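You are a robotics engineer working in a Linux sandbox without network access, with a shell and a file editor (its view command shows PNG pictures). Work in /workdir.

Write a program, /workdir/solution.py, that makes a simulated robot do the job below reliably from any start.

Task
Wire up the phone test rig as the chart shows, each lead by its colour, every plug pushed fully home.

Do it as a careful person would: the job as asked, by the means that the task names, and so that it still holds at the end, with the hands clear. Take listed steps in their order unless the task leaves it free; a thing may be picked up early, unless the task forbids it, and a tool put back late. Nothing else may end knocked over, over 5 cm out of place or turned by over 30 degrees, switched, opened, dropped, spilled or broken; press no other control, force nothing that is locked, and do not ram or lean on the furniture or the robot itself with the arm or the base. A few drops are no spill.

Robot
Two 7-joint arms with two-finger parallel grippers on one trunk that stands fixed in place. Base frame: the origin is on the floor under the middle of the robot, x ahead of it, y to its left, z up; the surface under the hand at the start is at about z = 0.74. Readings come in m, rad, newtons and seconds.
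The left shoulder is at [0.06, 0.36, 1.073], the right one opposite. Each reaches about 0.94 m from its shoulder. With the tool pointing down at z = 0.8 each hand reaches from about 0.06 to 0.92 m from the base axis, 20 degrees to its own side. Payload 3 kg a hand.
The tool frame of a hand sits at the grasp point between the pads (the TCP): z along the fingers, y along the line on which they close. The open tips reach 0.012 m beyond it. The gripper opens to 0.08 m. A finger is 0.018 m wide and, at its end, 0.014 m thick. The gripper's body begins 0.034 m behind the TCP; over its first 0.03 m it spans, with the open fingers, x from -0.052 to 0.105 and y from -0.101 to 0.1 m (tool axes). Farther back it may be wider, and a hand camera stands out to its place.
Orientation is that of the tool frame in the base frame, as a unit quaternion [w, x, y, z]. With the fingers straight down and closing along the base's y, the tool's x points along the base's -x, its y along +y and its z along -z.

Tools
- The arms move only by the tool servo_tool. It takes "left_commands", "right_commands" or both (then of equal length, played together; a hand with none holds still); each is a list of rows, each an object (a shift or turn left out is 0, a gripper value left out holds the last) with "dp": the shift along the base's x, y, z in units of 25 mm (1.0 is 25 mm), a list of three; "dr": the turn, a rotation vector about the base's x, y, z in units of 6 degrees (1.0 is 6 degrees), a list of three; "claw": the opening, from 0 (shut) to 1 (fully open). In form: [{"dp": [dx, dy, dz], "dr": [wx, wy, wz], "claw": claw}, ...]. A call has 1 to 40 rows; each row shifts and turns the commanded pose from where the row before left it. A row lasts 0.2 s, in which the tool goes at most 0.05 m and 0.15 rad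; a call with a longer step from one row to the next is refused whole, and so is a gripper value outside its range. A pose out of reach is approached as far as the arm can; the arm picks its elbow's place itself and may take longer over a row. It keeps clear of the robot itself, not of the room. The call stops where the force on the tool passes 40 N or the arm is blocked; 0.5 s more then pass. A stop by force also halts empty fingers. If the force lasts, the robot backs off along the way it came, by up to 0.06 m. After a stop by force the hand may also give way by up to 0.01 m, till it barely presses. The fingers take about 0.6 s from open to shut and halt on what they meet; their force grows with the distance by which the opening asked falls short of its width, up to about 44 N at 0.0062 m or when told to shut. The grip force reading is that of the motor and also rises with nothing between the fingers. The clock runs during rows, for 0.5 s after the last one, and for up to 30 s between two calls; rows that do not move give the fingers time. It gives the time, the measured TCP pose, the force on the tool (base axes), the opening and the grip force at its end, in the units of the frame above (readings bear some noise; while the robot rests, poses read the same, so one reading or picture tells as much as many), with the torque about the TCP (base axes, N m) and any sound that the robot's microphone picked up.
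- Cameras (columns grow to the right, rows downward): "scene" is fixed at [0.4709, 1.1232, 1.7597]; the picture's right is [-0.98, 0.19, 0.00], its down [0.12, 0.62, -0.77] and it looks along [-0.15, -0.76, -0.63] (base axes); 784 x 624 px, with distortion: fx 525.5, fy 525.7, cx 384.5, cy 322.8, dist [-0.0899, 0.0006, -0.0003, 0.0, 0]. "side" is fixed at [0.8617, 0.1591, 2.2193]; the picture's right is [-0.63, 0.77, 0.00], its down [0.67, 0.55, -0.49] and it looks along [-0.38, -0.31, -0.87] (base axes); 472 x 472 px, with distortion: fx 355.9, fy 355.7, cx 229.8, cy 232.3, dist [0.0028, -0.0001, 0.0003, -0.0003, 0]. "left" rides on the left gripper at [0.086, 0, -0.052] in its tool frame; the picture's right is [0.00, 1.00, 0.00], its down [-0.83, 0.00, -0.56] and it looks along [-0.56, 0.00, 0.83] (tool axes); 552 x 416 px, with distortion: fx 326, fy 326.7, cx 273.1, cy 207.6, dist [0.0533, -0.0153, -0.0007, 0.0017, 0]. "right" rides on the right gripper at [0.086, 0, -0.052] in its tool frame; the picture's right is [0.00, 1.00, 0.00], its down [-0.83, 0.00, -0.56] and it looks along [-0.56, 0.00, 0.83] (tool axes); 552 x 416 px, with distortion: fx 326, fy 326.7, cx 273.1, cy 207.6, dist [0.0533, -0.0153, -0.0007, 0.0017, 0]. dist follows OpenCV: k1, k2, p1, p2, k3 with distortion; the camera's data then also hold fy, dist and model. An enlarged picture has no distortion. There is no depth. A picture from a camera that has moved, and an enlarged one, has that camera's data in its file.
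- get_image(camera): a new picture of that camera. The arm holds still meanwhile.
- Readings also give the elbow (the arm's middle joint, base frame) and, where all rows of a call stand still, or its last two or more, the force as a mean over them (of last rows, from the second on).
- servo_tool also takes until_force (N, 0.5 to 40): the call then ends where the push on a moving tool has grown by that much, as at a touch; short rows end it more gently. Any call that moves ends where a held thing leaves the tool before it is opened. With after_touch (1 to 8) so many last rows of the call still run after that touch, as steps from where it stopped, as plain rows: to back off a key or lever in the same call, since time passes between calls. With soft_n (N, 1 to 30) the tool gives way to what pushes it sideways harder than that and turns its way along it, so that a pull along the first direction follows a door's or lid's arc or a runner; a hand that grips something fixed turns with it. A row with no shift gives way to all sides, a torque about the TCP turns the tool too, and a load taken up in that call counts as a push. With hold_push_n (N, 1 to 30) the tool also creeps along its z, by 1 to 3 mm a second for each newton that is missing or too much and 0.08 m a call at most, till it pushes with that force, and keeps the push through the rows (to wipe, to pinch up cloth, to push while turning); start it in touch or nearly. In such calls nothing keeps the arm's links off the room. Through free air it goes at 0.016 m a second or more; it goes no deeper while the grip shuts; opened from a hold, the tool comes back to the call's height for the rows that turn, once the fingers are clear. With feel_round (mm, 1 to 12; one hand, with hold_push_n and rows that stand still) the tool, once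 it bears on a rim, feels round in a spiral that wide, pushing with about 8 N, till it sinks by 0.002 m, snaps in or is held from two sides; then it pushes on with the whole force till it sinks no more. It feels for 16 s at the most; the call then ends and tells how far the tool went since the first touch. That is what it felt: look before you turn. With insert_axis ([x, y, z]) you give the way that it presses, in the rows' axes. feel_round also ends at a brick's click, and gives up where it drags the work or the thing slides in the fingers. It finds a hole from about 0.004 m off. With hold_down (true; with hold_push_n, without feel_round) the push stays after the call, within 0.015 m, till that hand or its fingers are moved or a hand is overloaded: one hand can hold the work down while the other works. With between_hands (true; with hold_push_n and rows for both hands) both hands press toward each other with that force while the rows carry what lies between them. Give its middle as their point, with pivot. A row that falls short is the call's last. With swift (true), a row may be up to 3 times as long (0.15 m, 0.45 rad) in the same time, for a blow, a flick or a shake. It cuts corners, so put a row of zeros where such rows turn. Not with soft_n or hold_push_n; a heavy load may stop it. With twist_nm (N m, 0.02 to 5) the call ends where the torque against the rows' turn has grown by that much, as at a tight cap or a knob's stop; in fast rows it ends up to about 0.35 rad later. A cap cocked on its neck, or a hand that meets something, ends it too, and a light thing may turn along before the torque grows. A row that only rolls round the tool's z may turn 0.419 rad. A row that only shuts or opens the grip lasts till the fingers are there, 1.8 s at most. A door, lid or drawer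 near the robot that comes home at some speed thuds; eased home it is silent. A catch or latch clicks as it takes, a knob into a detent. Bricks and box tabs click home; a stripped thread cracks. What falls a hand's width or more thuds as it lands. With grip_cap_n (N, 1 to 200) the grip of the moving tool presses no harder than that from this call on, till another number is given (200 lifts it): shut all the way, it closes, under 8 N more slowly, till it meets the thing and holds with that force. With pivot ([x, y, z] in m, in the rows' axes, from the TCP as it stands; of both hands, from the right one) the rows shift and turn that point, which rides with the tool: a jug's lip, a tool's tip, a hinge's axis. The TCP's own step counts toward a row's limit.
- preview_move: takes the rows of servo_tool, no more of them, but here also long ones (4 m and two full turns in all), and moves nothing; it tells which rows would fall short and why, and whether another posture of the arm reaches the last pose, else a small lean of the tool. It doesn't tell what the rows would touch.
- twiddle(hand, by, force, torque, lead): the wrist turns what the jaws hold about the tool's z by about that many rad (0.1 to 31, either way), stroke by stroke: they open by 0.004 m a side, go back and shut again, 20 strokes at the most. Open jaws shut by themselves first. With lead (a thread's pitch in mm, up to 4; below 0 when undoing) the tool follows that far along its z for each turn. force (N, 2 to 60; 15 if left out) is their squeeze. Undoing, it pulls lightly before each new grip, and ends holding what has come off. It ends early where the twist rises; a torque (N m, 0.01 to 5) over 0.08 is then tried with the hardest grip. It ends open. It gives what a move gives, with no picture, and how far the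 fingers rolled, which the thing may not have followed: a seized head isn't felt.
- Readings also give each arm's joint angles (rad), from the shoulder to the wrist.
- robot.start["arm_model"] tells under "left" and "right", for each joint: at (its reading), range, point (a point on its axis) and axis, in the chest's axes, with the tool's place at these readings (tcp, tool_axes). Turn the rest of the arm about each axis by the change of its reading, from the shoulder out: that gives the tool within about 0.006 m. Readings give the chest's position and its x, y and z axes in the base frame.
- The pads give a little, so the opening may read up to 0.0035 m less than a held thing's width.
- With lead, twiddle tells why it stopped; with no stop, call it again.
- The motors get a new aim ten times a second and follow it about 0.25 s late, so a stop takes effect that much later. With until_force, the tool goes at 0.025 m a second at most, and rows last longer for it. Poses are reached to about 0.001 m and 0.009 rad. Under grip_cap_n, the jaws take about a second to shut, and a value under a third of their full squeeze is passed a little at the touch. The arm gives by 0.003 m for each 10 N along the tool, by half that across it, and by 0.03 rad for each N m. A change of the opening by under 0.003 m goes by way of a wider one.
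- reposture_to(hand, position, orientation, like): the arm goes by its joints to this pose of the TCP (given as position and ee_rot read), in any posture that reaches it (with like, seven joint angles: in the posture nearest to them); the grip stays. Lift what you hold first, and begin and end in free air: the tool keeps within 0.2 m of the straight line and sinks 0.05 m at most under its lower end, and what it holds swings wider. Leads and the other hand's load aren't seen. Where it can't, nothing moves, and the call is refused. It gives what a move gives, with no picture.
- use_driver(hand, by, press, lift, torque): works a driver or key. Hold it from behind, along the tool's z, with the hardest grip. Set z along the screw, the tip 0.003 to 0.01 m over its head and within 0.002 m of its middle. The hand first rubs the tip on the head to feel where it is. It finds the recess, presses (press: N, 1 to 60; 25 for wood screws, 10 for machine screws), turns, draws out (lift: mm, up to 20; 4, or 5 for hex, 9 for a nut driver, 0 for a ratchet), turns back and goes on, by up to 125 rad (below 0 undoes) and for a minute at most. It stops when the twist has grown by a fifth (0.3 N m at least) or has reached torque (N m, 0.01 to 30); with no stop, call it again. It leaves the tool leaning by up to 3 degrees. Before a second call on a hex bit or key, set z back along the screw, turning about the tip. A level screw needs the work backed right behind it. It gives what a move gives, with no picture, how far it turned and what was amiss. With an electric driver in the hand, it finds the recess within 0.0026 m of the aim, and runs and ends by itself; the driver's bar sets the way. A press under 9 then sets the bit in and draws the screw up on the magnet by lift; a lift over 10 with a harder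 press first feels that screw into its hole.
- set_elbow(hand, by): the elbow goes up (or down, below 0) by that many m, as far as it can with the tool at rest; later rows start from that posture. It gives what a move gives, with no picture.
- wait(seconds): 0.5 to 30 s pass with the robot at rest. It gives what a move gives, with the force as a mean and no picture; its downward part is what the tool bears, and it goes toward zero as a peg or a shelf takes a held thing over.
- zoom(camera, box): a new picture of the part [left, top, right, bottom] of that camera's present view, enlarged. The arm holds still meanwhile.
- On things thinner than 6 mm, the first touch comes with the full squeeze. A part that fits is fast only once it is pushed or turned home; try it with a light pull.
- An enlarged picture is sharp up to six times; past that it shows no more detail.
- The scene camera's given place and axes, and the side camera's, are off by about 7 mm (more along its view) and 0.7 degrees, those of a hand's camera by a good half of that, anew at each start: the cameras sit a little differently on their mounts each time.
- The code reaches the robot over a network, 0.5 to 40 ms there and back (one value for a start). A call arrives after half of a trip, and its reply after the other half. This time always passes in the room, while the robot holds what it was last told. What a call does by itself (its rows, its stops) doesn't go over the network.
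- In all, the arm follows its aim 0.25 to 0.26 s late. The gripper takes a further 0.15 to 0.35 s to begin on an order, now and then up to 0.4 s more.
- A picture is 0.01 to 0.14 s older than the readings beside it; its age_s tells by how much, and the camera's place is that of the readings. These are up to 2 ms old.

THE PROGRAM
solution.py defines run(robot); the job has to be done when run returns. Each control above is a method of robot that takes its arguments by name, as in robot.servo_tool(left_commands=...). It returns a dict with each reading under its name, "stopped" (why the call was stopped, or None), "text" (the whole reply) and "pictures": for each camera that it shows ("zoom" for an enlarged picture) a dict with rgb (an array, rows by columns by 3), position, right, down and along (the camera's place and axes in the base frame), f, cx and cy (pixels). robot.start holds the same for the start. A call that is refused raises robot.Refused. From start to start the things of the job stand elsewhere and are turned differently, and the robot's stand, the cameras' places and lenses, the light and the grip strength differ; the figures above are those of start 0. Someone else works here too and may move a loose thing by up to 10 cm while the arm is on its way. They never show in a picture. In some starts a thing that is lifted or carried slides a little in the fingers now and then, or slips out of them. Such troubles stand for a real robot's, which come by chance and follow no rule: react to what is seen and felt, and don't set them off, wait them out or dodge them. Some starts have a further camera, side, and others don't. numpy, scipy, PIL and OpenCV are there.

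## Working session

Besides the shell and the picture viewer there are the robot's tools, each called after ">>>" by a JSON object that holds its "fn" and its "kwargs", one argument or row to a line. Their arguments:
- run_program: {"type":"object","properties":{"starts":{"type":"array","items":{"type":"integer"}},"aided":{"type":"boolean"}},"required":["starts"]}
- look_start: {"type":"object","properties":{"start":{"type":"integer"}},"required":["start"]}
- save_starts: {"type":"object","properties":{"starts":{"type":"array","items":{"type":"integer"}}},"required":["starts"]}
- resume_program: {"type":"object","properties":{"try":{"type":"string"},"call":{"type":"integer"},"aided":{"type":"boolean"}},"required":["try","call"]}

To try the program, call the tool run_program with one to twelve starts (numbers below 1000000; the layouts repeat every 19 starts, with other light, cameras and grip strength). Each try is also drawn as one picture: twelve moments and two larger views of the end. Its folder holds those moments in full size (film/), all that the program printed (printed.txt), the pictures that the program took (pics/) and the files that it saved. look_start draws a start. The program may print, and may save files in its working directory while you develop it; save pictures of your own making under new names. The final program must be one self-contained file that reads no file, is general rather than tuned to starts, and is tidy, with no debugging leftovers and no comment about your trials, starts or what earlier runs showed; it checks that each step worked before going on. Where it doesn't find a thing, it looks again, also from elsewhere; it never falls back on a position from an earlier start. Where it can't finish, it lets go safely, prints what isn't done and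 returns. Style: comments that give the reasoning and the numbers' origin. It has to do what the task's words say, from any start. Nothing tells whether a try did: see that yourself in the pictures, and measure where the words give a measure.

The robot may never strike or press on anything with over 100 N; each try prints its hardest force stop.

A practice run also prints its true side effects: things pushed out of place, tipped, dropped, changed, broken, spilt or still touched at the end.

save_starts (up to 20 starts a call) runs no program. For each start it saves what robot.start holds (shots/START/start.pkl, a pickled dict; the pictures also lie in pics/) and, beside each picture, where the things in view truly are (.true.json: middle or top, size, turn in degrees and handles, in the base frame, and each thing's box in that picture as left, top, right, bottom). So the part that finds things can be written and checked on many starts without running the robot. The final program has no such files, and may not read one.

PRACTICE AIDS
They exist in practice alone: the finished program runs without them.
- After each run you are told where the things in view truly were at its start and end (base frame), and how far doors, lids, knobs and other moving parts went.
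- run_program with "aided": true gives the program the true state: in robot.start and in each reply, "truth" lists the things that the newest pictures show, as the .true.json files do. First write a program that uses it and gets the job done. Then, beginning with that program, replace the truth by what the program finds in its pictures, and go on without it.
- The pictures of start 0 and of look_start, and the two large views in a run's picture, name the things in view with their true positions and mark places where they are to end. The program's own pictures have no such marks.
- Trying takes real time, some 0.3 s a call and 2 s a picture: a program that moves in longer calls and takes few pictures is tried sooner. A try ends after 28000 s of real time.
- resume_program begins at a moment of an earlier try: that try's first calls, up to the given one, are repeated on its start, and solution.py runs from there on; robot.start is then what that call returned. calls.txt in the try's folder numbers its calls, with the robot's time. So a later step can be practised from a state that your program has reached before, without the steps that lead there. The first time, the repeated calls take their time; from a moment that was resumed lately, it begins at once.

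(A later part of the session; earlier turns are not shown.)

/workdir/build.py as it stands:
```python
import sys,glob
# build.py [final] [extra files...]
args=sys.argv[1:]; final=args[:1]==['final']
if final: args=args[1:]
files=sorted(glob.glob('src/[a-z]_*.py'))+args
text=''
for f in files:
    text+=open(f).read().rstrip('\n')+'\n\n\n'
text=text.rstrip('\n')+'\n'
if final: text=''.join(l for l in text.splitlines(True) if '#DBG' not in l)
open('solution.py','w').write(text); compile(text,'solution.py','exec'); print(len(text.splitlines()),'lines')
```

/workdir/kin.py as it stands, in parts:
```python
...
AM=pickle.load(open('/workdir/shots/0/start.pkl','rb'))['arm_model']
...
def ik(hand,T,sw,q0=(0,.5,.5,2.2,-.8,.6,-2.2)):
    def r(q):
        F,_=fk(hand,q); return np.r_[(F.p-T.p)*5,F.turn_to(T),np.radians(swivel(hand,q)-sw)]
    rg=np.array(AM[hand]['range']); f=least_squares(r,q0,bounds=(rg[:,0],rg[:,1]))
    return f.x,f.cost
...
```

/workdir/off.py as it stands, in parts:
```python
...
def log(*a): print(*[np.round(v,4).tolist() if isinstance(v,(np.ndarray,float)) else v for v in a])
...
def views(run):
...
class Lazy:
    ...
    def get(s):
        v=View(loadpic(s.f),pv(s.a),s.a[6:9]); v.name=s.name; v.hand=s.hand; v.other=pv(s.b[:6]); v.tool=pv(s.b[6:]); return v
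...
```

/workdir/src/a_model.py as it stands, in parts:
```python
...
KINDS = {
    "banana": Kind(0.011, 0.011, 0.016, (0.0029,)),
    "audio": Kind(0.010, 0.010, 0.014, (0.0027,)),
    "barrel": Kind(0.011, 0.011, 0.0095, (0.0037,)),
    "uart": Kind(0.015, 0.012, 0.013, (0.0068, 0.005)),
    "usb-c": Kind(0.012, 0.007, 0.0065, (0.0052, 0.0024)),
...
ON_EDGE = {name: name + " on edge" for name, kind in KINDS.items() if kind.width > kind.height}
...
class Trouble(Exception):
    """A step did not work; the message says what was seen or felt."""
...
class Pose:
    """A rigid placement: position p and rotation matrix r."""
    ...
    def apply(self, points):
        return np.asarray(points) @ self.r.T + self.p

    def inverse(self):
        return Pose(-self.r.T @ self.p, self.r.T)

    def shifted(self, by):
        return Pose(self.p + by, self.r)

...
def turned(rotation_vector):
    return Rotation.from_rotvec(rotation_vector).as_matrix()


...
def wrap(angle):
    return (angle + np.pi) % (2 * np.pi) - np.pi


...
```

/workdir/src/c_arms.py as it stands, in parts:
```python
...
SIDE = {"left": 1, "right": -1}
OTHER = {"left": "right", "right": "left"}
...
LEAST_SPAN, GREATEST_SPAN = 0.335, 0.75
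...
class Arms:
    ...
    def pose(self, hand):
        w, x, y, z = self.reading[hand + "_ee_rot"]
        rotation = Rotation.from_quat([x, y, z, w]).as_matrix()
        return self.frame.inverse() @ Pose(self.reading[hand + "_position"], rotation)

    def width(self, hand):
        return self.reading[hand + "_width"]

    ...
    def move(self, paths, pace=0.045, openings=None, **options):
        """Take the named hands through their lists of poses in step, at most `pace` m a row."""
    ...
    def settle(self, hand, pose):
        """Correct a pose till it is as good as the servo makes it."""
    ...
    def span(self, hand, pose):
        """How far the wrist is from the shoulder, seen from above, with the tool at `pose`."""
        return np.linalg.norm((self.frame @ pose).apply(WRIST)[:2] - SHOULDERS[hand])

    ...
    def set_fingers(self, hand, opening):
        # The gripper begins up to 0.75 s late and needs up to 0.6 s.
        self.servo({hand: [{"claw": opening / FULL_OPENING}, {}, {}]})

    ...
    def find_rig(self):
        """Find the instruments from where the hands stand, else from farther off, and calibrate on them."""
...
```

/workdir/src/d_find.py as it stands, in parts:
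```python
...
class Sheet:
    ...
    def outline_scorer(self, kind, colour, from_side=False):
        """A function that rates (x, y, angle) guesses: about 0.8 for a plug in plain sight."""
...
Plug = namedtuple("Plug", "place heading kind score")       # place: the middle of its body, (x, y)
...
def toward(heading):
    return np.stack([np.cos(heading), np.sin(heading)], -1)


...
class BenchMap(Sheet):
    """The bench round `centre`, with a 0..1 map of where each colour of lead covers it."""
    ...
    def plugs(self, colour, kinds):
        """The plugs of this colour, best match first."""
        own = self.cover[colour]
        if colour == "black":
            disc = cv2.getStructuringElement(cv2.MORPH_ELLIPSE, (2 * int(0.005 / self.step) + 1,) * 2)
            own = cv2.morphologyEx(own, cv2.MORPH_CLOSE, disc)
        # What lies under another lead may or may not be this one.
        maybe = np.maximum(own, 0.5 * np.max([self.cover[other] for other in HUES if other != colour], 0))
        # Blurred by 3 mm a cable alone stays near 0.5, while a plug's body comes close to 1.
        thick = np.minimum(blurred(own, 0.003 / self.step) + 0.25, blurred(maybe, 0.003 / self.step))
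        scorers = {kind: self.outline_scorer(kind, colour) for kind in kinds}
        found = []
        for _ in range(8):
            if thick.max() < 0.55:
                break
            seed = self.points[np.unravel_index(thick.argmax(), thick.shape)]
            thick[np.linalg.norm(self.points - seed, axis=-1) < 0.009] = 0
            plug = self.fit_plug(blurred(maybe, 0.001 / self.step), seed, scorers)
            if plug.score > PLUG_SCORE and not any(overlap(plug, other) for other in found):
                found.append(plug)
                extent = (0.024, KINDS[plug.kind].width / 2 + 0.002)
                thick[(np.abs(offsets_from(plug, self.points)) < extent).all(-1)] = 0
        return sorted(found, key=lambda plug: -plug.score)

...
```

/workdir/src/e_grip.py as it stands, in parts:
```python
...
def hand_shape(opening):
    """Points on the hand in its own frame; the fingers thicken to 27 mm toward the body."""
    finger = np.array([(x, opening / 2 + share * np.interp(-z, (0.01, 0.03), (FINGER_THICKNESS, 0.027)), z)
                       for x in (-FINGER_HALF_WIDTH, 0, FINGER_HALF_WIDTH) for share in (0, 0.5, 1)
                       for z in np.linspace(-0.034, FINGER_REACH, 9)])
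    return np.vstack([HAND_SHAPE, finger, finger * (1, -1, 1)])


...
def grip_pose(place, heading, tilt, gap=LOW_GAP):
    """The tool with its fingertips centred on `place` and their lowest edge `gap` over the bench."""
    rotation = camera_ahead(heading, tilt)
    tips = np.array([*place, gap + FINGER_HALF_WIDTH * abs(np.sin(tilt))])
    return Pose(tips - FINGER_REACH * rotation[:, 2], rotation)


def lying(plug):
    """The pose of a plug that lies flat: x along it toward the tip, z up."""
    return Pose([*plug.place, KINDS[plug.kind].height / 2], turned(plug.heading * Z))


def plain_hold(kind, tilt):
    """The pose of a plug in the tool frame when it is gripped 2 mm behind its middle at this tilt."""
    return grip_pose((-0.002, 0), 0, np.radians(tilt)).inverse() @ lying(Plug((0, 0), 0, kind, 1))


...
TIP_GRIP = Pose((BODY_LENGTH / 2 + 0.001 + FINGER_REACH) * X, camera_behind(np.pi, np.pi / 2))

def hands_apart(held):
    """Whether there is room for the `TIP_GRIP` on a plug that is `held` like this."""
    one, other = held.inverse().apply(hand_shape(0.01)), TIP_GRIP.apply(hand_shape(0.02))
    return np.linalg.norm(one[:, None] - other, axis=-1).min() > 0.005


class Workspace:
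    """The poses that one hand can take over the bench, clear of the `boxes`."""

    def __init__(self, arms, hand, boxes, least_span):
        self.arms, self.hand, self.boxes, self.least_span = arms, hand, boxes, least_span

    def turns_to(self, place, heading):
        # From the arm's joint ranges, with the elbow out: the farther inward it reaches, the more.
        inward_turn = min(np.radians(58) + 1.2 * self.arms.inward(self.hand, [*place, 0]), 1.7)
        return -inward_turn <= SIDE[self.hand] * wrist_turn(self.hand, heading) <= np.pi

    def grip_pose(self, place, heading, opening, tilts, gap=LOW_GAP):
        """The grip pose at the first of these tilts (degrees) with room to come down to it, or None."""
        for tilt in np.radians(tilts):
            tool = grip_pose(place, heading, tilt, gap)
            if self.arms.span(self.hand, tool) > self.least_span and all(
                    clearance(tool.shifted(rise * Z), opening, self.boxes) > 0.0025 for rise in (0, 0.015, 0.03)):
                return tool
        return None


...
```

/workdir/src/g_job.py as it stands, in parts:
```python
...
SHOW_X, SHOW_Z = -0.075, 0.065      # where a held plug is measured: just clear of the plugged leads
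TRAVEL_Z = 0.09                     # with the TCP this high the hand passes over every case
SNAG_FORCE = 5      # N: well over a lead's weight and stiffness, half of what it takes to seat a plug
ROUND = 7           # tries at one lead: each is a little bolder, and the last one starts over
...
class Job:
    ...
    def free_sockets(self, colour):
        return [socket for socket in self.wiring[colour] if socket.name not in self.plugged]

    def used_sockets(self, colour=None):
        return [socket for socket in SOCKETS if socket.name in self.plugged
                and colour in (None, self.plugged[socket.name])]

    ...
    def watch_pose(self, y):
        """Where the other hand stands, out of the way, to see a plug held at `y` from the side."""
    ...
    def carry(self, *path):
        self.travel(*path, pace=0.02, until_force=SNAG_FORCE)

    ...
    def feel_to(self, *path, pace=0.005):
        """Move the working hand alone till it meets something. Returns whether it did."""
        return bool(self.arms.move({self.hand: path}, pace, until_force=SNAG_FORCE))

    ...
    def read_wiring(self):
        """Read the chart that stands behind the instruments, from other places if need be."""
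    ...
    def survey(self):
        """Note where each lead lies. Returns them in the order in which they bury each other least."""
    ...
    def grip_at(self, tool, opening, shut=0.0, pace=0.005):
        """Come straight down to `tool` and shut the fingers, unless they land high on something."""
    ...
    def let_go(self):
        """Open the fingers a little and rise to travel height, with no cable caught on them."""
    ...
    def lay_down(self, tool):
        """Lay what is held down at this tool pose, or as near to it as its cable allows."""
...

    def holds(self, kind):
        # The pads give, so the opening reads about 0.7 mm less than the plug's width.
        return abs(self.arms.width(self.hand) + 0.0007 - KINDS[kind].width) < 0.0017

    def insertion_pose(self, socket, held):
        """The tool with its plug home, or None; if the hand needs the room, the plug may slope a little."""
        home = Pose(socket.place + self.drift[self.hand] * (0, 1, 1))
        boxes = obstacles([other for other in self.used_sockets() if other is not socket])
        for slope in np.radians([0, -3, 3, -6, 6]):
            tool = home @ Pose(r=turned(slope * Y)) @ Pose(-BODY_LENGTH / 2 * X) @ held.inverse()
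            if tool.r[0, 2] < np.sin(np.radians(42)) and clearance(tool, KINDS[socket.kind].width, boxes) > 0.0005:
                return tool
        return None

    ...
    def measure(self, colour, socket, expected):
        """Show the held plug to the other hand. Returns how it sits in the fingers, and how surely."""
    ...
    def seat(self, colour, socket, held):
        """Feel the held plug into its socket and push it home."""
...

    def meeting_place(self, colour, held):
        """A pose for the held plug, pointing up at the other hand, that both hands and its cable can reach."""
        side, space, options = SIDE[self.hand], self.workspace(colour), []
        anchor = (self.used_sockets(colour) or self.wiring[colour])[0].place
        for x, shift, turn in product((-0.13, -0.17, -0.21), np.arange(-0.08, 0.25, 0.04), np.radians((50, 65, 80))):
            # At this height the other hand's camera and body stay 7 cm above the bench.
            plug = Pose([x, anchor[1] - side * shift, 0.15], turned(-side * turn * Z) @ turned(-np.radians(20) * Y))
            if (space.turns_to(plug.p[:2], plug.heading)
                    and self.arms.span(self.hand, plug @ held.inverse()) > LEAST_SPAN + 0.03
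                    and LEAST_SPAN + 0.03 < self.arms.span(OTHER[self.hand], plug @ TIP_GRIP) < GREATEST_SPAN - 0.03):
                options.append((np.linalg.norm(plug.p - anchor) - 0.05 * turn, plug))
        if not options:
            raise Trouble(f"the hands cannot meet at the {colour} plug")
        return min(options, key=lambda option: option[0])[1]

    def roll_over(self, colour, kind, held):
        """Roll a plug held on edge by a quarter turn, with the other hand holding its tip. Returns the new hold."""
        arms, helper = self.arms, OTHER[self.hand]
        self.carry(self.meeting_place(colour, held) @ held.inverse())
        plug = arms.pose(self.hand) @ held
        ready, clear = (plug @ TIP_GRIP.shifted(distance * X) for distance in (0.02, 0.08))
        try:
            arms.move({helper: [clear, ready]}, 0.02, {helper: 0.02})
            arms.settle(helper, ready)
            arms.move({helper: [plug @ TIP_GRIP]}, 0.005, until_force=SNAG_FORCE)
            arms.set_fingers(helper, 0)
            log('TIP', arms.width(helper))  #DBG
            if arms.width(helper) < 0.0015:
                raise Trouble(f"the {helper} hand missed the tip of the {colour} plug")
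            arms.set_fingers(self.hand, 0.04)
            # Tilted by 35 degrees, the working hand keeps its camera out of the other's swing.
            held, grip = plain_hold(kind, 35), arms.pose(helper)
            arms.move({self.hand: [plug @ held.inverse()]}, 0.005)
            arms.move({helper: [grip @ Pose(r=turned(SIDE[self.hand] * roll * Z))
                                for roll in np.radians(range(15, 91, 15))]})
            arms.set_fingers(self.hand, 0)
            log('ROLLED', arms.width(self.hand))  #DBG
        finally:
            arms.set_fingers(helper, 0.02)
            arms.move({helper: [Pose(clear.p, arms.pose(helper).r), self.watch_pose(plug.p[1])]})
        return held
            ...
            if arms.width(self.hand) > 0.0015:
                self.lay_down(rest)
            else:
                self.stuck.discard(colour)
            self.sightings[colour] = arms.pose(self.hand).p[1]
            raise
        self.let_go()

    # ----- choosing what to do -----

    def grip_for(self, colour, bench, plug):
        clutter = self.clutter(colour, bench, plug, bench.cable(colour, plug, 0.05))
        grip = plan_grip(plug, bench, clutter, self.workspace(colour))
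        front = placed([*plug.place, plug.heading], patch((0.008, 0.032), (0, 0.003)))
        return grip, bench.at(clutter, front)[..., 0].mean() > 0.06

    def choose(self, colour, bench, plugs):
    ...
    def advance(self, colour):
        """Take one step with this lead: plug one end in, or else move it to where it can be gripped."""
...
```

```bash
cd /workdir && cat > k4.py <<'E'
from kin import *
print(np.round(AM['left']['range'],2).tolist()); print(np.round(AM['right']['range'],2).tolist())
def show(n,hand,F,T,q0):
    out=''
    for sw in (35,60,85):
        q,c=ik(hand,F@T,sw,q0); out+=' | '+' '.join('%4.1f'%v for v in q)+(' X' if c>1e-5 else '  ')
    print('%-16s'%n+out)
F=Pose([.7126,.344,.74])
for W,y in (('right',-.38),('left',-.28)):
  side=SIDE[W]
  for turn in (50,65,80):
    for pitch in (10,20):
        plug=Pose([-.15,y,.15],turned(-side*np.radians(turn)*Z)@turned(-np.radians(pitch)*Y))
        print(W,turn,pitch)
        q7=-3.2 if W=='right' else -3.2
        show('W20',W,F,plug@plain_hold('uart',20).inverse(),(-.9,1.5,1.4,2.,-1.3,.7,q7))
        show('W35',W,F,plug@plain_hold('uart',35).inverse(),(-.9,1.5,1.4,2.,-1.3,.7,q7))
        show('H0',OTHER[W],F,plug@TIP_GRIP,(-.6,1.5,1.3,1.8,-.2,.6,-1.5))
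        show('H90',OTHER[W],F,plug@TIP_GRIP@Pose(r=turned(side*np.pi/2*Z)),(-.6,1.5,1.3,1.8,-.2,.6,-.3))
E
python3 k4.py
```

```text
[[-2.86, 2.86], [-1.73, 1.73], [-2.86, 2.86], [0.1, 3.04], [-2.86, 2.86], [-0.58, 3.12], [-3.65, 2.08]]
[[-2.86, 2.86], [-1.73, 1.73], [-2.86, 2.86], [0.1, 3.04], [-2.86, 2.86], [-0.58, 3.12], [-3.65, 2.08]]
right 50 10
W20              | -0.6  0.7  1.1  2.2 -1.4  0.3 -2.5   | -0.8  1.1  1.3  2.2 -1.7  0.6 -2.5   | -0.9  1.5  1.5  2.2 -1.9  1.0 -2.6  
W35              | -0.6  0.8  1.0  2.1 -2.3  0.1 -1.6   | -0.9  1.1  1.2  2.2 -2.1  0.4 -2.2   | -1.0  1.5  1.4  2.3 -2.2  0.7 -2.4  
H0               | -0.2  1.0  0.7  1.5  0.7  1.4 -2.2   | -0.4  1.3  1.1  1.5  0.3  1.3 -2.0   | -0.6  1.6  1.4  1.5 -0.2  1.3 -1.7  
H90              | -0.2  1.0  0.7  1.5  0.7  1.4 -0.7   | -0.4  1.3  1.1  1.5  0.3  1.3 -0.4   | -0.6  1.6  1.4  1.5 -0.2  1.3 -0.2  
right 50 20
W20              | -0.6  0.7  1.0  2.2 -1.9  0.1 -2.0   | -0.8  1.1  1.3  2.2 -1.9  0.5 -2.3   | -0.9  1.5  1.4  2.3 -2.0  0.8 -2.5  
W35              | -0.6  0.7  1.1  2.1 -2.9  0.2 -1.1 X | -0.8  1.1  1.2  2.2 -2.6  0.3 -1.8   | -1.0  1.6  1.3  2.3 -2.4  0.6 -2.3  
H0               | -0.2  1.0  0.8  1.6  0.6  1.3 -2.2   | -0.5  1.3  1.1  1.6  0.1  1.2 -1.9   | -0.6  1.6  1.4  1.6 -0.3  1.2 -1.6  
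H90              | -0.2  1.0  0.8  1.6  0.6  1.3 -0.6   | -0.5  1.3  1.1  1.6  0.1  1.2 -0.3   | -0.6  1.6  1.4  1.6 -0.3  1.2 -0.1  
right 65 10
W20              | -0.6  0.7  1.1  2.3 -1.0  0.2 -3.1   | -0.8  1.1  1.3  2.2 -1.4  0.6 -2.9   | -0.9  1.5  1.5  2.2 -1.7  0.9 -2.9  
W35              | -0.6  0.8  0.9  2.2 -1.6 -0.1 -2.6   | -0.9  1.2  1.2  2.2 -1.7  0.3 -2.8   | -1.0  1.5  1.4  2.3 -1.9  0.6 -2.9  
H0               | -0.3  0.9  0.8  1.8  0.9  1.1 -2.3   | -0.6  1.2  1.1  1.8  0.4  0.9 -2.1   | -0.7  1.6  1.3  1.8 -0.2  0.9 -1.7  
H90              | -0.3  0.9  0.8  1.8  0.9  1.1 -0.8   | -0.6  1.2  1.1  1.8  0.4  0.9 -0.5   | -0.7  1.6  1.3  1.8 -0.2  0.9 -0.1  
right 65 20
W20              | -0.6  0.8  1.0  2.3 -1.2  0.0 -3.0   | -0.8  1.1  1.2  2.2 -1.6  0.4 -2.8   | -1.0  1.5  1.4  2.2 -1.8  0.7 -2.9  
W35              | -0.6  0.8  0.9  2.4 -0.7 -0.4 -3.5   | -0.8  1.2  1.1  2.1 -2.1  0.1 -2.4   | -1.0  1.6  1.3  2.2 -2.0  0.4 -2.8  
H0               | -0.4  0.9  0.8  1.8  0.8  1.0 -2.2   | -0.6  1.2  1.2  1.9  0.2  0.8 -1.9   | -0.7  1.6  1.4  1.9 -0.4  0.8 -1.5  
H90              | -0.4  0.9  0.8  1.8  0.8  1.0 -0.6   | -0.6  1.2  1.2  1.9  0.2  0.8 -0.3   | -0.7  1.6  1.4  1.9 -0.4  0.8  0.1  
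right 80 10
W20              | -0.6  0.7  1.1  2.3 -0.7  0.3 -3.6 X | -0.8  1.1  1.3  2.2 -1.2  0.6 -3.4   | -0.9  1.5  1.5  2.2 -1.5  0.9 -3.3  
W35              | -0.7  0.8  1.0  2.3 -0.8 -0.0 -3.6 X | -0.9  1.1  1.2  2.2 -1.1  0.3 -3.6   | -1.0  1.6  1.4  2.2 -1.5  0.6 -3.4  
H0               | -0.4  0.8  0.9  2.0  1.2  0.9 -2.5   | -0.7  1.2  1.2  2.0  0.7  0.6 -2.3   | -0.8  1.6  1.3  2.1 -0.1  0.5 -1.7  
H90              | -0.4  0.8  0.9  2.0  1.2  0.9 -0.9   | -0.7  1.2  1.2  2.0  0.7  0.6 -0.7   | -0.8  1.6  1.3  2.1 -0.1  0.5 -0.2  
right 80 20
W20              | -0.7  0.8  1.0  2.3 -0.7  0.1 -3.6 X | -0.8  1.1  1.2  2.2 -1.2  0.4 -3.5   | -0.9  1.5  1.4  2.2 -1.5  0.7 -3.4  
W35              | -0.5  0.9  0.8  1.8 -2.3 -0.5 -2.1   | -0.9  1.2  1.1  2.3 -1.1  0.1 -3.6 X | -1.0  1.6  1.3  2.2 -1.5  0.4 -3.5  
H0               | -0.4  0.8  0.9  2.0  1.1  0.7 -2.4   | -0.7  1.2  1.2  2.1  0.4  0.5 -2.0   | -0.8  1.6  1.3  2.1 -0.5  0.5 -1.3  
H90              | -0.4  0.8  0.9  2.0  1.1  0.7 -0.8   | -0.7  1.2  1.2  2.1  0.4  0.5 -0.4   | -0.8  1.6  1.3  2.1 -0.5  0.5  0.2  
left 50 10
W20              | -0.7  0.7  1.1  2.3 -1.4  0.3 -2.6   | -0.9  1.1  1.3  2.3 -1.7  0.6 -2.5   | -1.0  1.5  1.5  2.3 -1.8  1.0 -2.6  
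W35              | -0.7  0.7  1.0  2.1 -2.4  0.1 -1.6   | -0.9  1.1  1.3  2.3 -2.1  0.4 -2.2   | -1.1  1.5  1.4  2.3 -2.1  0.7 -2.5  
H0               | -0.2  1.1  0.7  1.5  0.7  1.4 -2.2   | -0.4  1.3  1.1  1.5  0.3  1.2 -2.0   | -0.5  1.6  1.4  1.5 -0.2  1.2 -1.7  
H90              | -0.2  1.1  0.7  1.5  0.7  1.4 -0.6   | -0.4  1.3  1.1  1.5  0.3  1.2 -0.4   | -0.5  1.6  1.4  1.5 -0.2  1.2 -0.2  
left 50 20
W20              | -0.7  0.7  1.0  2.2 -2.0  0.1 -2.1   | -0.9  1.1  1.3  2.3 -1.9  0.5 -2.4   | -1.0  1.5  1.4  2.3 -2.0  0.8 -2.5  
W35              | -0.5  0.7  0.9  2.5 -0.4 -0.6 -3.6 X | -0.9  1.1  1.2  2.2 -2.6  0.3 -1.8   | -1.1  1.6  1.3  2.3 -2.4  0.5 -2.3  
H0               | -0.2  1.0  0.8  1.5  0.6  1.3 -2.1   | -0.4  1.3  1.1  1.6  0.1  1.2 -1.9   | -0.5  1.6  1.4  1.6 -0.3  1.2 -1.6  
H90              | -0.2  1.0  0.8  1.5  0.6  1.3 -0.6   | -0.4  1.3  1.1  1.6  0.1  1.2 -0.3   | -0.5  1.6  1.4  1.6 -0.3  1.2 -0.1  
left 65 10
W20              | -0.7  0.7  1.1  2.3 -1.0  0.2 -3.2   | -0.9  1.1  1.3  2.3 -1.4  0.6 -3.0   | -1.0  1.5  1.5  2.3 -1.7  0.9 -3.0  
W35              | -0.7  0.8  0.9  2.3 -1.4 -0.1 -2.9   | -0.9  1.1  1.2  2.3 -1.7  0.3 -2.9   | -1.1  1.5  1.4  2.3 -1.8  0.6 -3.0  
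H0               | -0.3  0.9  0.8  1.7  0.9  1.1 -2.3   | -0.5  1.3  1.1  1.8  0.4  0.9 -2.1   | -0.7  1.6  1.3  1.8 -0.1  0.8 -1.7  
H90              | -0.3  0.9  0.8  1.7  0.9  1.1 -0.7   | -0.5  1.3  1.1  1.8  0.4  0.9 -0.5   | -0.7  1.6  1.3  1.8 -0.1  0.8 -0.1  
left 65 20
W20              | -0.7  0.7  1.0  2.3 -1.1 -0.0 -3.1   | -0.9  1.1  1.2  2.3 -1.6  0.4 -2.9   | -1.0  1.5  1.4  2.3 -1.8  0.7 -3.0  
W35              | -0.6  0.8  0.9  2.4 -0.9 -0.4 -3.4   | -0.9  1.2  1.1  2.2 -2.1  0.0 -2.6   | -1.1  1.6  1.3  2.3 -2.0  0.4 -2.9  
H0               | -0.3  0.9  0.8  1.8  0.8  1.0 -2.2   | -0.5  1.2  1.2  1.8  0.2  0.8 -1.9   | -0.7  1.6  1.4  1.8 -0.4  0.8 -1.5  
H90              | -0.3  0.9  0.8  1.8  0.8  1.0 -0.6   | -0.5  1.2  1.2  1.8  0.2  0.8 -0.3   | -0.7  1.6  1.4  1.8 -0.4  0.8  0.1  
left 80 10
W20              | -0.7  0.7  1.1  2.3 -0.7  0.3 -3.6 X | -0.9  1.1  1.3  2.2 -1.2  0.6 -3.4   | -1.0  1.5  1.5  2.2 -1.5  0.9 -3.4  
W35              | -0.7  0.8  1.0  2.4 -0.8 -0.0 -3.6 X | -0.9  1.1  1.2  2.3 -1.0  0.3 -3.6   | -1.1  1.5  1.4  2.2 -1.5  0.6 -3.5  
H0               | -0.3  0.9  0.8  1.9  1.2  0.8 -2.5   | -0.6  1.2  1.2  2.0  0.8  0.6 -2.3   | -0.7  1.6  1.3  2.0 -0.1  0.4 -1.7  
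H90              | -0.3  0.9  0.8  1.9  1.2  0.8 -0.9   | -0.6  1.2  1.2  2.0  0.8  0.6 -0.7   | -0.7  1.6  1.3  2.0 -0.1  0.4 -0.2  
left 80 20
W20              | -0.7  0.8  1.1  2.4 -0.8  0.1 -3.6 X | -0.9  1.1  1.2  2.3 -1.1  0.4 -3.6   | -1.0  1.5  1.4  2.2 -1.5  0.7 -3.4  
W35              | -0.5  0.9  0.8  1.9 -2.3 -0.5 -2.1   | -0.9  1.2  1.1  2.3 -1.1  0.1 -3.6 X | -1.1  1.6  1.3  2.3 -1.4  0.4 -3.6  
H0               | -0.4  0.8  0.9  2.0  1.1  0.7 -2.4   | -0.6  1.2  1.2  2.0  0.5  0.4 -2.0   | -0.7  1.6  1.3  2.0 -0.5  0.4 -1.3  
H90              | -0.4  0.8  0.9  2.0  1.1  0.7 -0.8   | -0.6  1.2  1.2  2.0  0.5  0.4 -0.4   | -0.7  1.6  1.3  2.0 -0.5  0.4  0.2  
```

```bash
cd /workdir && grep -H "fingers closed to" runs/0{12,13,14,15,16,17,18,19,20,21,22,23,24,25}_*/log.txt 2>/dev/null | sed 's/runs\///; s/\/log.txt:TROUBLE the fingers closed to//' | awk '{print $1,$2,$(NF-1)}' | sort | uniq -c | head -70
```

```text
      1 012_start12 0.0139 red
      1 012_start12 0.0144 green
      1 012_start15 0.0033 orange
      1 012_start17 0.0000 PROGRAMMER
      1 012_start3 0.0000 HUB
      1 012_start3 0.0127 pink
      1 012_start6 0.0000 FIXTURE
      1 015_start28 0.0000 FIXTURE
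      1 015_start28 0.0001 HUB
      1 015_start28 0.0003 white
      1 015_start30 0.0000 FIXTURE
      2 015_start30 0.0000 HUB
      1 015_start30 0.0000 white
      1 015_start30 0.0033 purple
      1 015_start30 0.0065 purple
      1 015_start30 0.0070 purple
      1 015_start30 0.0072 purple
      1 015_start30 0.0136 purple
      1 015_start30 0.0156 white
      1 015_start30 0.0160 white
      1 015_start31 0.0000 FIXTURE
      1 015_start31 0.0000 PROGRAMMER
      1 015_start31 0.0001 HUB
      1 015_start31 0.0084 purple
      1 015_start31 0.0111 blue
      1 015_start31 0.0170 blue
      1 015_start31 0.0172 blue
      1 019_start2 0.0000 FIXTURE
      1 019_start2 0.0000 PROGRAMMER
      1 019_start2 0.0074 white
      1 019_start2 0.0075 white
      1 019_start2 0.0081 white
      2 019_start2 0.0083 white
      3 019_start2 0.0084 white
      1 019_start2 0.0085 white
      1 019_start2 0.0086 white
      2 019_start2 0.0087 white
      1 019_start2 0.0170 white
      1 019_start3 0.0128 orange
      2 020_start0 0.0082 purple
      1 020_start0 0.0083 purple
      1 020_start0 0.0084 purple
      1 020_start0 0.0085 purple
      1 020_start1 0.0080 purple
      1 020_start1 0.0083 purple
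      1 020_start1 0.0084 purple
      1 020_start1 0.0100 purple
      2 020_start3 0.0085 white
      1 020_start3 0.0170 white
      1 020_start3 0.0171 white
      1 020_start3 0.0173 white
      1 021_start42 0.0000 FIXTURE
      1 021_start42 0.0003 white
      1 021_start42 0.0016 white
      1 021_start49 0.0004 red
      1 025_start59 0.0000 PROGRAMMER
      1 025_start61 0.0167 blue
      1 025_start64 0.0002 red
      1 025_start65 0.0000 black
      1 025_start68 0.0132 yellow
      1 025_start69 0.0108 blue
      1 025_start69 0.0110 blue
      1 025_start69 0.0114 blue
      1 025_start69 0.0115 blue
      1 025_start71 0.0004 HUB
      1 025_start74 0.0003 white
```

```bash
cd /workdir && grep "^FOUND blue\|^CLOSE blue\|^TROUBLE\|^PULL blue\|^===== \(blue\|lift\)" runs/025_start69/log.txt | cut -c1-200 | tail -50
```

```text
CLOSE blue 0.5488 [-0.1734, -0.429] -125.8766 PROGRAMMER UART grip (3.0, 0.0308, -106, 20) False 
TROUBLE the fingers closed to 0.0108 m on the blue plug
===== blue 3 796.1
FOUND blue [(0.38, [-0.18, -0.435], -116, 'uart')]
TROUBLE the blue plug was not there on a closer look
===== blue 4 834.9
FOUND blue [(0.37, [-0.18, -0.435], -115, 'uart')]
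PULL blue 20.699 [-0.1455, -0.379, 0.0162] 55.6878 [-0.1793, -0.3087, 0.013] 91.6878 spot -0.1797 -0.3747
TROUBLE a move of the right hand ended early: stopped in row 10 (right hand): the force on the tool changed by as much as was asked; the commanded pose now lies on the row's line, as far along as the 
TROUBLE the green cable cannot be reached
===== blue 5 1267.9
FOUND blue [(0.37, [-0.144, -0.381], -115, 'uart')]
CLOSE blue 0.3392 [-0.1426, -0.3806] -121.9099 PROGRAMMER UART grip (22.1, 0.02, -122, 10) False 
PULL blue 33.1424 [-0.1039, -0.3487, 0.03] -26.9411 [-0.1868, -0.459, 0.013] -86.9411 spot -0.1615 -0.4173
TROUBLE the blue cable cannot be reached
TROUBLE the green cable cannot be reached
===== blue 6 1346.0
FOUND blue [(0.38, [-0.144, -0.381], -115, 'uart')]
CLOSE blue 0.34 [-0.1425, -0.3808] -121.6234 PROGRAMMER UART grip (22.0, 0.02, -122, 10) False 
PULL blue 25.9223 [-0.1091, -0.3461, 0.028] -17.5055 [-0.1728, -0.4685, 0.013] -77.5055 spot -0.1563 -0.4272
TROUBLE a move of the left hand ended early: stopped in row 6 (left hand): the force on the tool changed by as much as was asked; the commanded pose now lies on the row's line, as far along as the too
===== blue 7 1419.9
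===== lift FIXTURE_UART 1419.9
===== blue 8 1546.3
FOUND blue [(0.39, [-0.167, -0.467], -106, 'uart')]
CLOSE blue 0.3599 [-0.1653, -0.4673] -110.1127 PROGRAMMER UART grip (1.5, 0.024, -110, 20) False 
TROUBLE the fingers closed to 0.0115 m on the blue plug
===== blue 9 1780.5
FOUND blue []
PULL blue 17.0589 [-0.1474, -0.3787, 0.018] 59.9949 [-0.1324, -0.3527, 0.013] 59.9949 spot -0.2058 -0.4146
===== blue 10 1850.9
FOUND blue [(0.33, [-0.185, -0.414], -136, 'uart')]
CLOSE blue 0.6631 [-0.1812, -0.4124] -138.5332 PROGRAMMER UART grip (4.0, 0.0308, -119, 20) False 
TROUBLE the fingers closed to 0.0114 m on the blue plug
===== blue 11 1888.2
FOUND blue []
PULL blue 19.5041 [-0.1074, -0.3359, 0.0129] -8.7656 [-0.1073, -0.1984, 0.013] 91.2344 spot -0.156 -0.323
===== blue 12 1963.8
FOUND blue [(0.37, [-0.113, -0.303], -102, 'uart')]
CLOSE blue 0.3105 [-0.1114, -0.3035] -98.1245 PROGRAMMER UART grip (6.2, 0.0306, -66, 20) False 
TROUBLE the fingers closed to 0.0110 m on the blue plug
===== blue 13 2067.0
FOUND blue [(0.3, [-0.112, -0.304], -107, 'uart')]
CLOSE blue 0.274 [-0.1118, -0.3042] -108.4893 PROGRAMMER UART grip (8.9, 0.02, 72, 0) True 
PULL blue 40.8982 [-0.0894, -0.3081, 0.014] 43.6357 [-0.1362, -0.2881, 0.013] -16.3643 spot -0.1106 -0.3042
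TROUBLE the fingers landed on something 0.016 m too high
===== blue 14 2124.5
===== lift FIXTURE_UART 2124.5
===== blue 15 2220.7
FOUND blue [(0.59, [-0.184, -0.421], 134, 'uart')]
```

```bash
cd /workdir && python3 - <<'E'
import re
p='src/g_job.py'; s=open(p).read()
a=s.index("    def holds(self, kind):"); b=s.index("    def insertion_pose(")
s=s[:a]+'''    def misfit(self, kind):
        # The pads give, so the opening reads about 0.7 mm less than the plug's width.
        return abs(self.arms.width(self.hand) + 0.0007 - KINDS[kind].width)

    def holds(self, kind):
        return self.misfit(kind) < 0.0017

    def identify(self, colour, socket):
        """The socket for the held plug, `socket` if it fits, and the plug's kind as it lies in the fingers.

        Its width there tells the two ends of a USB lead apart better than a picture does.
        """
        options = [(free, kind) for free in [socket] + self.free_sockets(colour)
                   for kind in (free.kind, ON_EDGE.get(free.kind)) if kind and self.holds(kind)]
        if not options:
            raise Trouble(f"the fingers closed to {self.arms.width(self.hand):.4f} m on the {colour} plug")
        return min(options, key=lambda option: self.misfit(option[1]))

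'''+s[b:]
a=s.index("    def meeting_place("); b=s.index("    # ----- choosing what to do")
s=s[:a]+'''    def meeting_place(self, colour, held):
        """A pose for the held plug, pointing at the other hand, that both hands and its cable can reach."""
        side, options = SIDE[self.hand], []
        anchor = (self.used_sockets(colour) or self.wiring[colour])[0].place
        # Turned by 65 degrees and raised by 10, it leaves both wrists well within their ranges.
        rotation = turned(-side * np.radians(65) * Z) @ turned(-np.radians(10) * Y)
        for x, shift in product((-0.16, -0.19, -0.22), np.arange(-0.08, 0.25, 0.04)):
            # There the other hand rolls clear of the cases and 5 cm above the bench.
            plug = Pose([x, anchor[1] - side * shift, 0.15], rotation)
            spans = (self.arms.span(self.hand, plug @ plain_hold("uart", ROLL_TILT).inverse()),
                     self.arms.span(OTHER[self.hand], plug @ TIP_GRIP))
            if LEAST_SPAN + 0.02 < min(spans) and max(spans) < GREATEST_SPAN - 0.03:
                options.append(plug)
        if not options:
            raise Trouble(f"the hands cannot meet at the {colour} plug")
        return min(options, key=lambda plug: np.linalg.norm(plug.p - anchor))

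    def roll_over(self, colour, socket, held):
        """Let the other hand roll a plug held on edge by a quarter turn, if it has room. Returns the hold."""
        arms, helper = self.arms, OTHER[self.hand]
        held, quality = self.measure(colour, socket._replace(kind=ON_EDGE[socket.kind]), held)
        log('ROOM', tip_is_free(held), quality)  #DBG
        if quality < 0.2 or not tip_is_free(held):
            return held
        after = plain_hold(socket.kind, ROLL_TILT)
        self.carry(self.meeting_place(colour, after) @ held.inverse())
        plug = arms.pose(self.hand) @ held
        clear, ready, grip = (plug @ TIP_GRIP.shifted(distance * X) for distance in (0.08, 0.02, 0))
        try:
            arms.move({helper: [clear, ready]}, 0.02, {helper: 0.02})
            arms.settle(helper, ready)
            arms.move({helper: [grip]}, 0.005, until_force=SNAG_FORCE)
            arms.set_fingers(helper, 0)
            log('TIP', arms.width(helper))  #DBG
            if arms.width(helper) < 0.0012:
                raise Trouble(f"the {helper} hand missed the tip of the {colour} plug")
            arms.set_fingers(self.hand, 0.04)
            # Its camera swings from below to the robot's side. The width afterward tells whether it worked.
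            if not self.feel_to(plug @ after.inverse()):
                rolls = [grip @ Pose(r=turned(SIDE[self.hand] * angle * Z)) for angle in np.linspace(0, np.pi / 2, 7)]
                arms.move({helper: rolls[1:]}, until_force=SNAG_FORCE)
            arms.set_fingers(self.hand, 0)
            log('ROLLED', arms.width(self.hand))  #DBG
        finally:
            arms.set_fingers(helper, 0.02)
            arms.move({helper: [Pose(clear.p, arms.pose(helper).r), self.watch_pose(plug.p[1])]})
        return after

    def before_socket(self, socket, held):
        """The tool pose that lays the held plug on the bench, facing its socket."""
        return lying(Plug((-0.12, socket.place[1]), 0, socket.kind, 1)) @ held.inverse()

    def plug_in(self, colour, plug, socket, grip, covered):
        """Take `plug` to `socket`; `covered` says that a cable lies over its front."""
        arms = self.arms
        self.stuck.add(colour)
        self.grip_at(grip.tool, grip.opening)
        tool, (socket, kind) = arms.pose(self.hand), self.identify(colour, socket)
        held = tool.inverse() @ lying(plug._replace(heading=grip.facing, kind=kind))
        held.p[1] = 0
        rest = tool.shifted([*(-(0.032 if covered else 0.008) * toward(plug.heading)), 0])
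        # On a long way the lead is lifted higher, so that it does not sweep the others along.
        way = abs(socket.place[1] - plug.place[1]) + 0.05 * abs(wrap(grip.facing))
        height = np.interp(way, (0.05, 0.15), (0.07, 0.10))
        try:
            self.carry(rest.shifted(0.006 * Z), rest.shifted(height * Z),
                       Pose([SHOW_X, socket.place[1], height]) @ held.inverse())
            rest = self.before_socket(socket, held)
            if kind != socket.kind:
                held = self.roll_over(colour, socket, held)
                rest, (socket, kind) = self.before_socket(socket, held), self.identify(colour, socket)
            if kind == socket.kind and self.insertion_pose(socket, held):
                self.seat(colour, socket, held)
                self.tries[colour] = 0
            else:       # this grip is no good, but now the plug lies straight and can be taken afresh
                self.lay_down(rest)
                self.sightings[colour] = socket.place[1]
            self.stuck.discard(colour)
        except Trouble:
            if arms.width(self.hand) > 0.0015:
                self.lay_down(rest)
            else:
                self.stuck.discard(colour)
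            self.sightings[colour] = arms.pose(self.hand).p[1]
            raise
        self.let_go()

'''+s[b:]
s=s.replace('''plug @ plain_hold("uart", ROLL_TILT).inverse()''','plug @ held.inverse()')
s=s.replace('''SNAG_FORCE = 5 ''','''ROLL_TILT = 35                      # degrees: the hand's camera is then out of the other hand's swing
SNAG_FORCE = 5 ''')
open(p,'w').write(s)

p='src/e_grip.py'; s=open(p).read()
a=s.index("def hands_apart"); b=s.index("class Workspace")
s=s[:a]+'''def tip_is_free(held):
    """Whether the hand holds a plug like this with its camera ahead and room for the `TIP_GRIP`."""
    one, other = held.inverse().apply(hand_shape(0.01)), TIP_GRIP.apply(hand_shape(0.02))
    return held.r[0, 0] > 0 and np.linalg.norm(one[:, None] - other, axis=-1).min() > 0.005


'''+s[b:]
open(p,'w').write(s)

p='src/d_find.py'; s=open(p).read()
s=s.replace('''        scorers = {kind: self.outline_scorer(kind, colour) for kind in kinds}
''','''        scorers = {kind: self.outline_scorer(kind, colour) for kind in kinds}
        if "uart" in kinds:     # being nearly square, this one may also rest on its edge
            flat, on_edge = scorers["uart"], self.outline_scorer(ON_EDGE["uart"], colour)
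            scorers["uart"] = lambda guesses: np.maximum(flat(guesses), on_edge(guesses))
''')
open(p,'w').write(s)
E
cat > t38.py <<'E'
from off import *
# on-edge scorer check on the views of run 025 start 69
vs=views('025_start69')
import time
for lz in vs:
    if not lz.tag.startswith('close'): continue
    w=[float(x) for x in lz.tag.split()[1:]]
    if w[3]>0.01: continue
    v=lz.get()
    m=BenchMap(v,v.tool,0.08,w[:2],w[2],0.0005,w[3])
    f=[p for p in m.plugs('blue',['uart']) if np.linalg.norm(p.place-w[:2])<0.02]
    if f:
        p=f[0]; g=np.array([[*p.place,p.heading]])
        print(lz.name,round(p.score,2),p.place.round(4),round(np.degrees(p.heading)),[round(float(m.outline_scorer(k,'blue')(g)[0]),2) for k in ('uart','uart on edge')])
E
python3 t38.py
python3 - <<'E'
import sys; sys.path.insert(0,'/workdir')
from off import *
for k in ('uart on edge','usb-c on edge'):
  for t in (0,10,20,35):
    print(k,t,[tip_is_free(grip_pose((-b,0),0,np.radians(t)).inverse()@lying(Plug((0,0),0,k,1))) for b in (-.004,-.002,0.002,.006,.01)])
E
```

```text
385_zoom 0.87 [-0.0899 -0.3825] 8 [0.87, 0.6]
428_zoom 0.54 [-0.1279 -0.4743] -43 [0.54, 0.26]
466_zoom 0.55 [-0.1734 -0.429 ] -126 [0.55, 0.2]
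508_zoom 0.81 [-0.1783 -0.4343] -116 [0.12, 0.81]
537_zoom 0.81 [-0.1783 -0.4344] -116 [0.14, 0.81]
770_zoom 0.6 [-0.1426 -0.3806] -122 [0.34, 0.6]
819_zoom 0.61 [-0.1424 -0.3808] -122 [0.34, 0.61]
924_zoom 0.9 [-0.1646 -0.4675] -108 [0.28, 0.9]
1099_zoom 0.66 [-0.1811 -0.4124] -139 [0.66, 0.28]
1179_zoom 0.92 [-0.1125 -0.3032] -102 [0.24, 0.92]
1240_zoom 0.78 [-0.1112 -0.3049] -106 [0.2, 0.78]
1301_zoom 0.61 [-0.1814 -0.4227] 134 [0.61, 0.33]
uart on edge 0 [np.False_, np.False_, np.False_, np.False_, np.False_]
uart on edge 10 [np.False_, np.True_, np.True_, np.True_, np.True_]
uart on edge 20 [np.False_, np.False_, np.True_, np.True_, np.True_]
uart on edge 35 [np.True_, np.True_, np.True_, np.True_, np.True_]
usb-c on edge 0 [np.False_, np.False_, np.False_, np.False_, np.False_]
usb-c on edge 10 [np.False_, np.False_, np.True_, np.True_, np.True_]
usb-c on edge 20 [np.False_, np.True_, np.True_, np.True_, np.True_]
usb-c on edge 35 [np.True_, np.True_, np.True_, np.True_, np.True_]
```

```bash
cd /workdir && grep -H "^FRAME" runs/02[15]_*/log.txt | sed 's/.*start//; s/\/log.txt:FRAME//' | awk '{print $1%19, $2,$3}' | sort -n | uniq -w2 | tr '\n' ';'
cat > x_hand.py <<'E'
def run(robot):
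    job = Job(robot)
    arms = job.arms
    arms.find_rig()
    job.wiring = job.read_wiring()
    job.survey()
    plain = job.seat
    state = {'n': 0}
    def seat(colour, socket, held):
        state['n'] += 1
        if colour == 'blue' and state['n'] in (2, 4) or colour != 'blue' and state['n'] % 2 == 0:
            return plain(colour, socket, held)
        edge = ON_EDGE[socket.kind]
        ON_EDGE[edge] = socket.kind
        held = job.roll_over(colour, socket._replace(kind=edge), held)
        del ON_EDGE[edge]
        if colour == 'blue':
            job.lay_down(job.before_socket(socket._replace(kind=edge), held))
            job.sightings[colour] = socket.place[1]
            log('LAID', socket.name)
        else:
            log('IDENT', job.identify(colour, socket)[1])
            held = job.roll_over(colour, socket, held)
            log('IDENT', job.identify(colour, socket)[1])
            plain(colour, socket, held)
    job.seat = seat
    for colour, n in (('blue', 7), ('white', 4)):
        state['n'] = 0
        for _ in range(n):
            if not job.free_sockets(colour): break
            job.tries[colour] += 1
            log('=====', colour, job.tries[colour], arms.reading['time'])
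            try: job.advance(colour)
            except Trouble as t:
                log('TROUBLE', t); job.let_go()
    print(*[l[:110].rstrip()+'\n' for l in open('log.txt') if l.startswith(('TIP', 'ROLLED', 'NOTE', 'ROOM', 'INSERT', 'LAID', 'IDENT', 'TROUBLE', '====='))])
E
python3 build.py x_hand.py
```

```text
0 [0.7129, 0.3438,;1 [0.7637, 0.4434,;2 [0.7124, 0.2941,;3 [0.6623, 0.2937,;4 [0.6129, 0.2444,;5 [0.6628, 0.3936,;6 [0.6624, 0.3446,;7 [0.6623, 0.4445,;8 [0.663, 0.3938,;9 [0.7623, 0.3433,;10 [0.7629, 0.2934,;11 [0.7124, 0.2947,;12 [0.6125, 0.3944,;13 [0.7123, 0.3436,;14 [0.7627, 0.4441,;15 [0.7648, 0.3435,;16 [0.6125, 0.3947,;17 [0.6631, 0.2442,;18 [0.7629, 0.2434,;1856 lines
```

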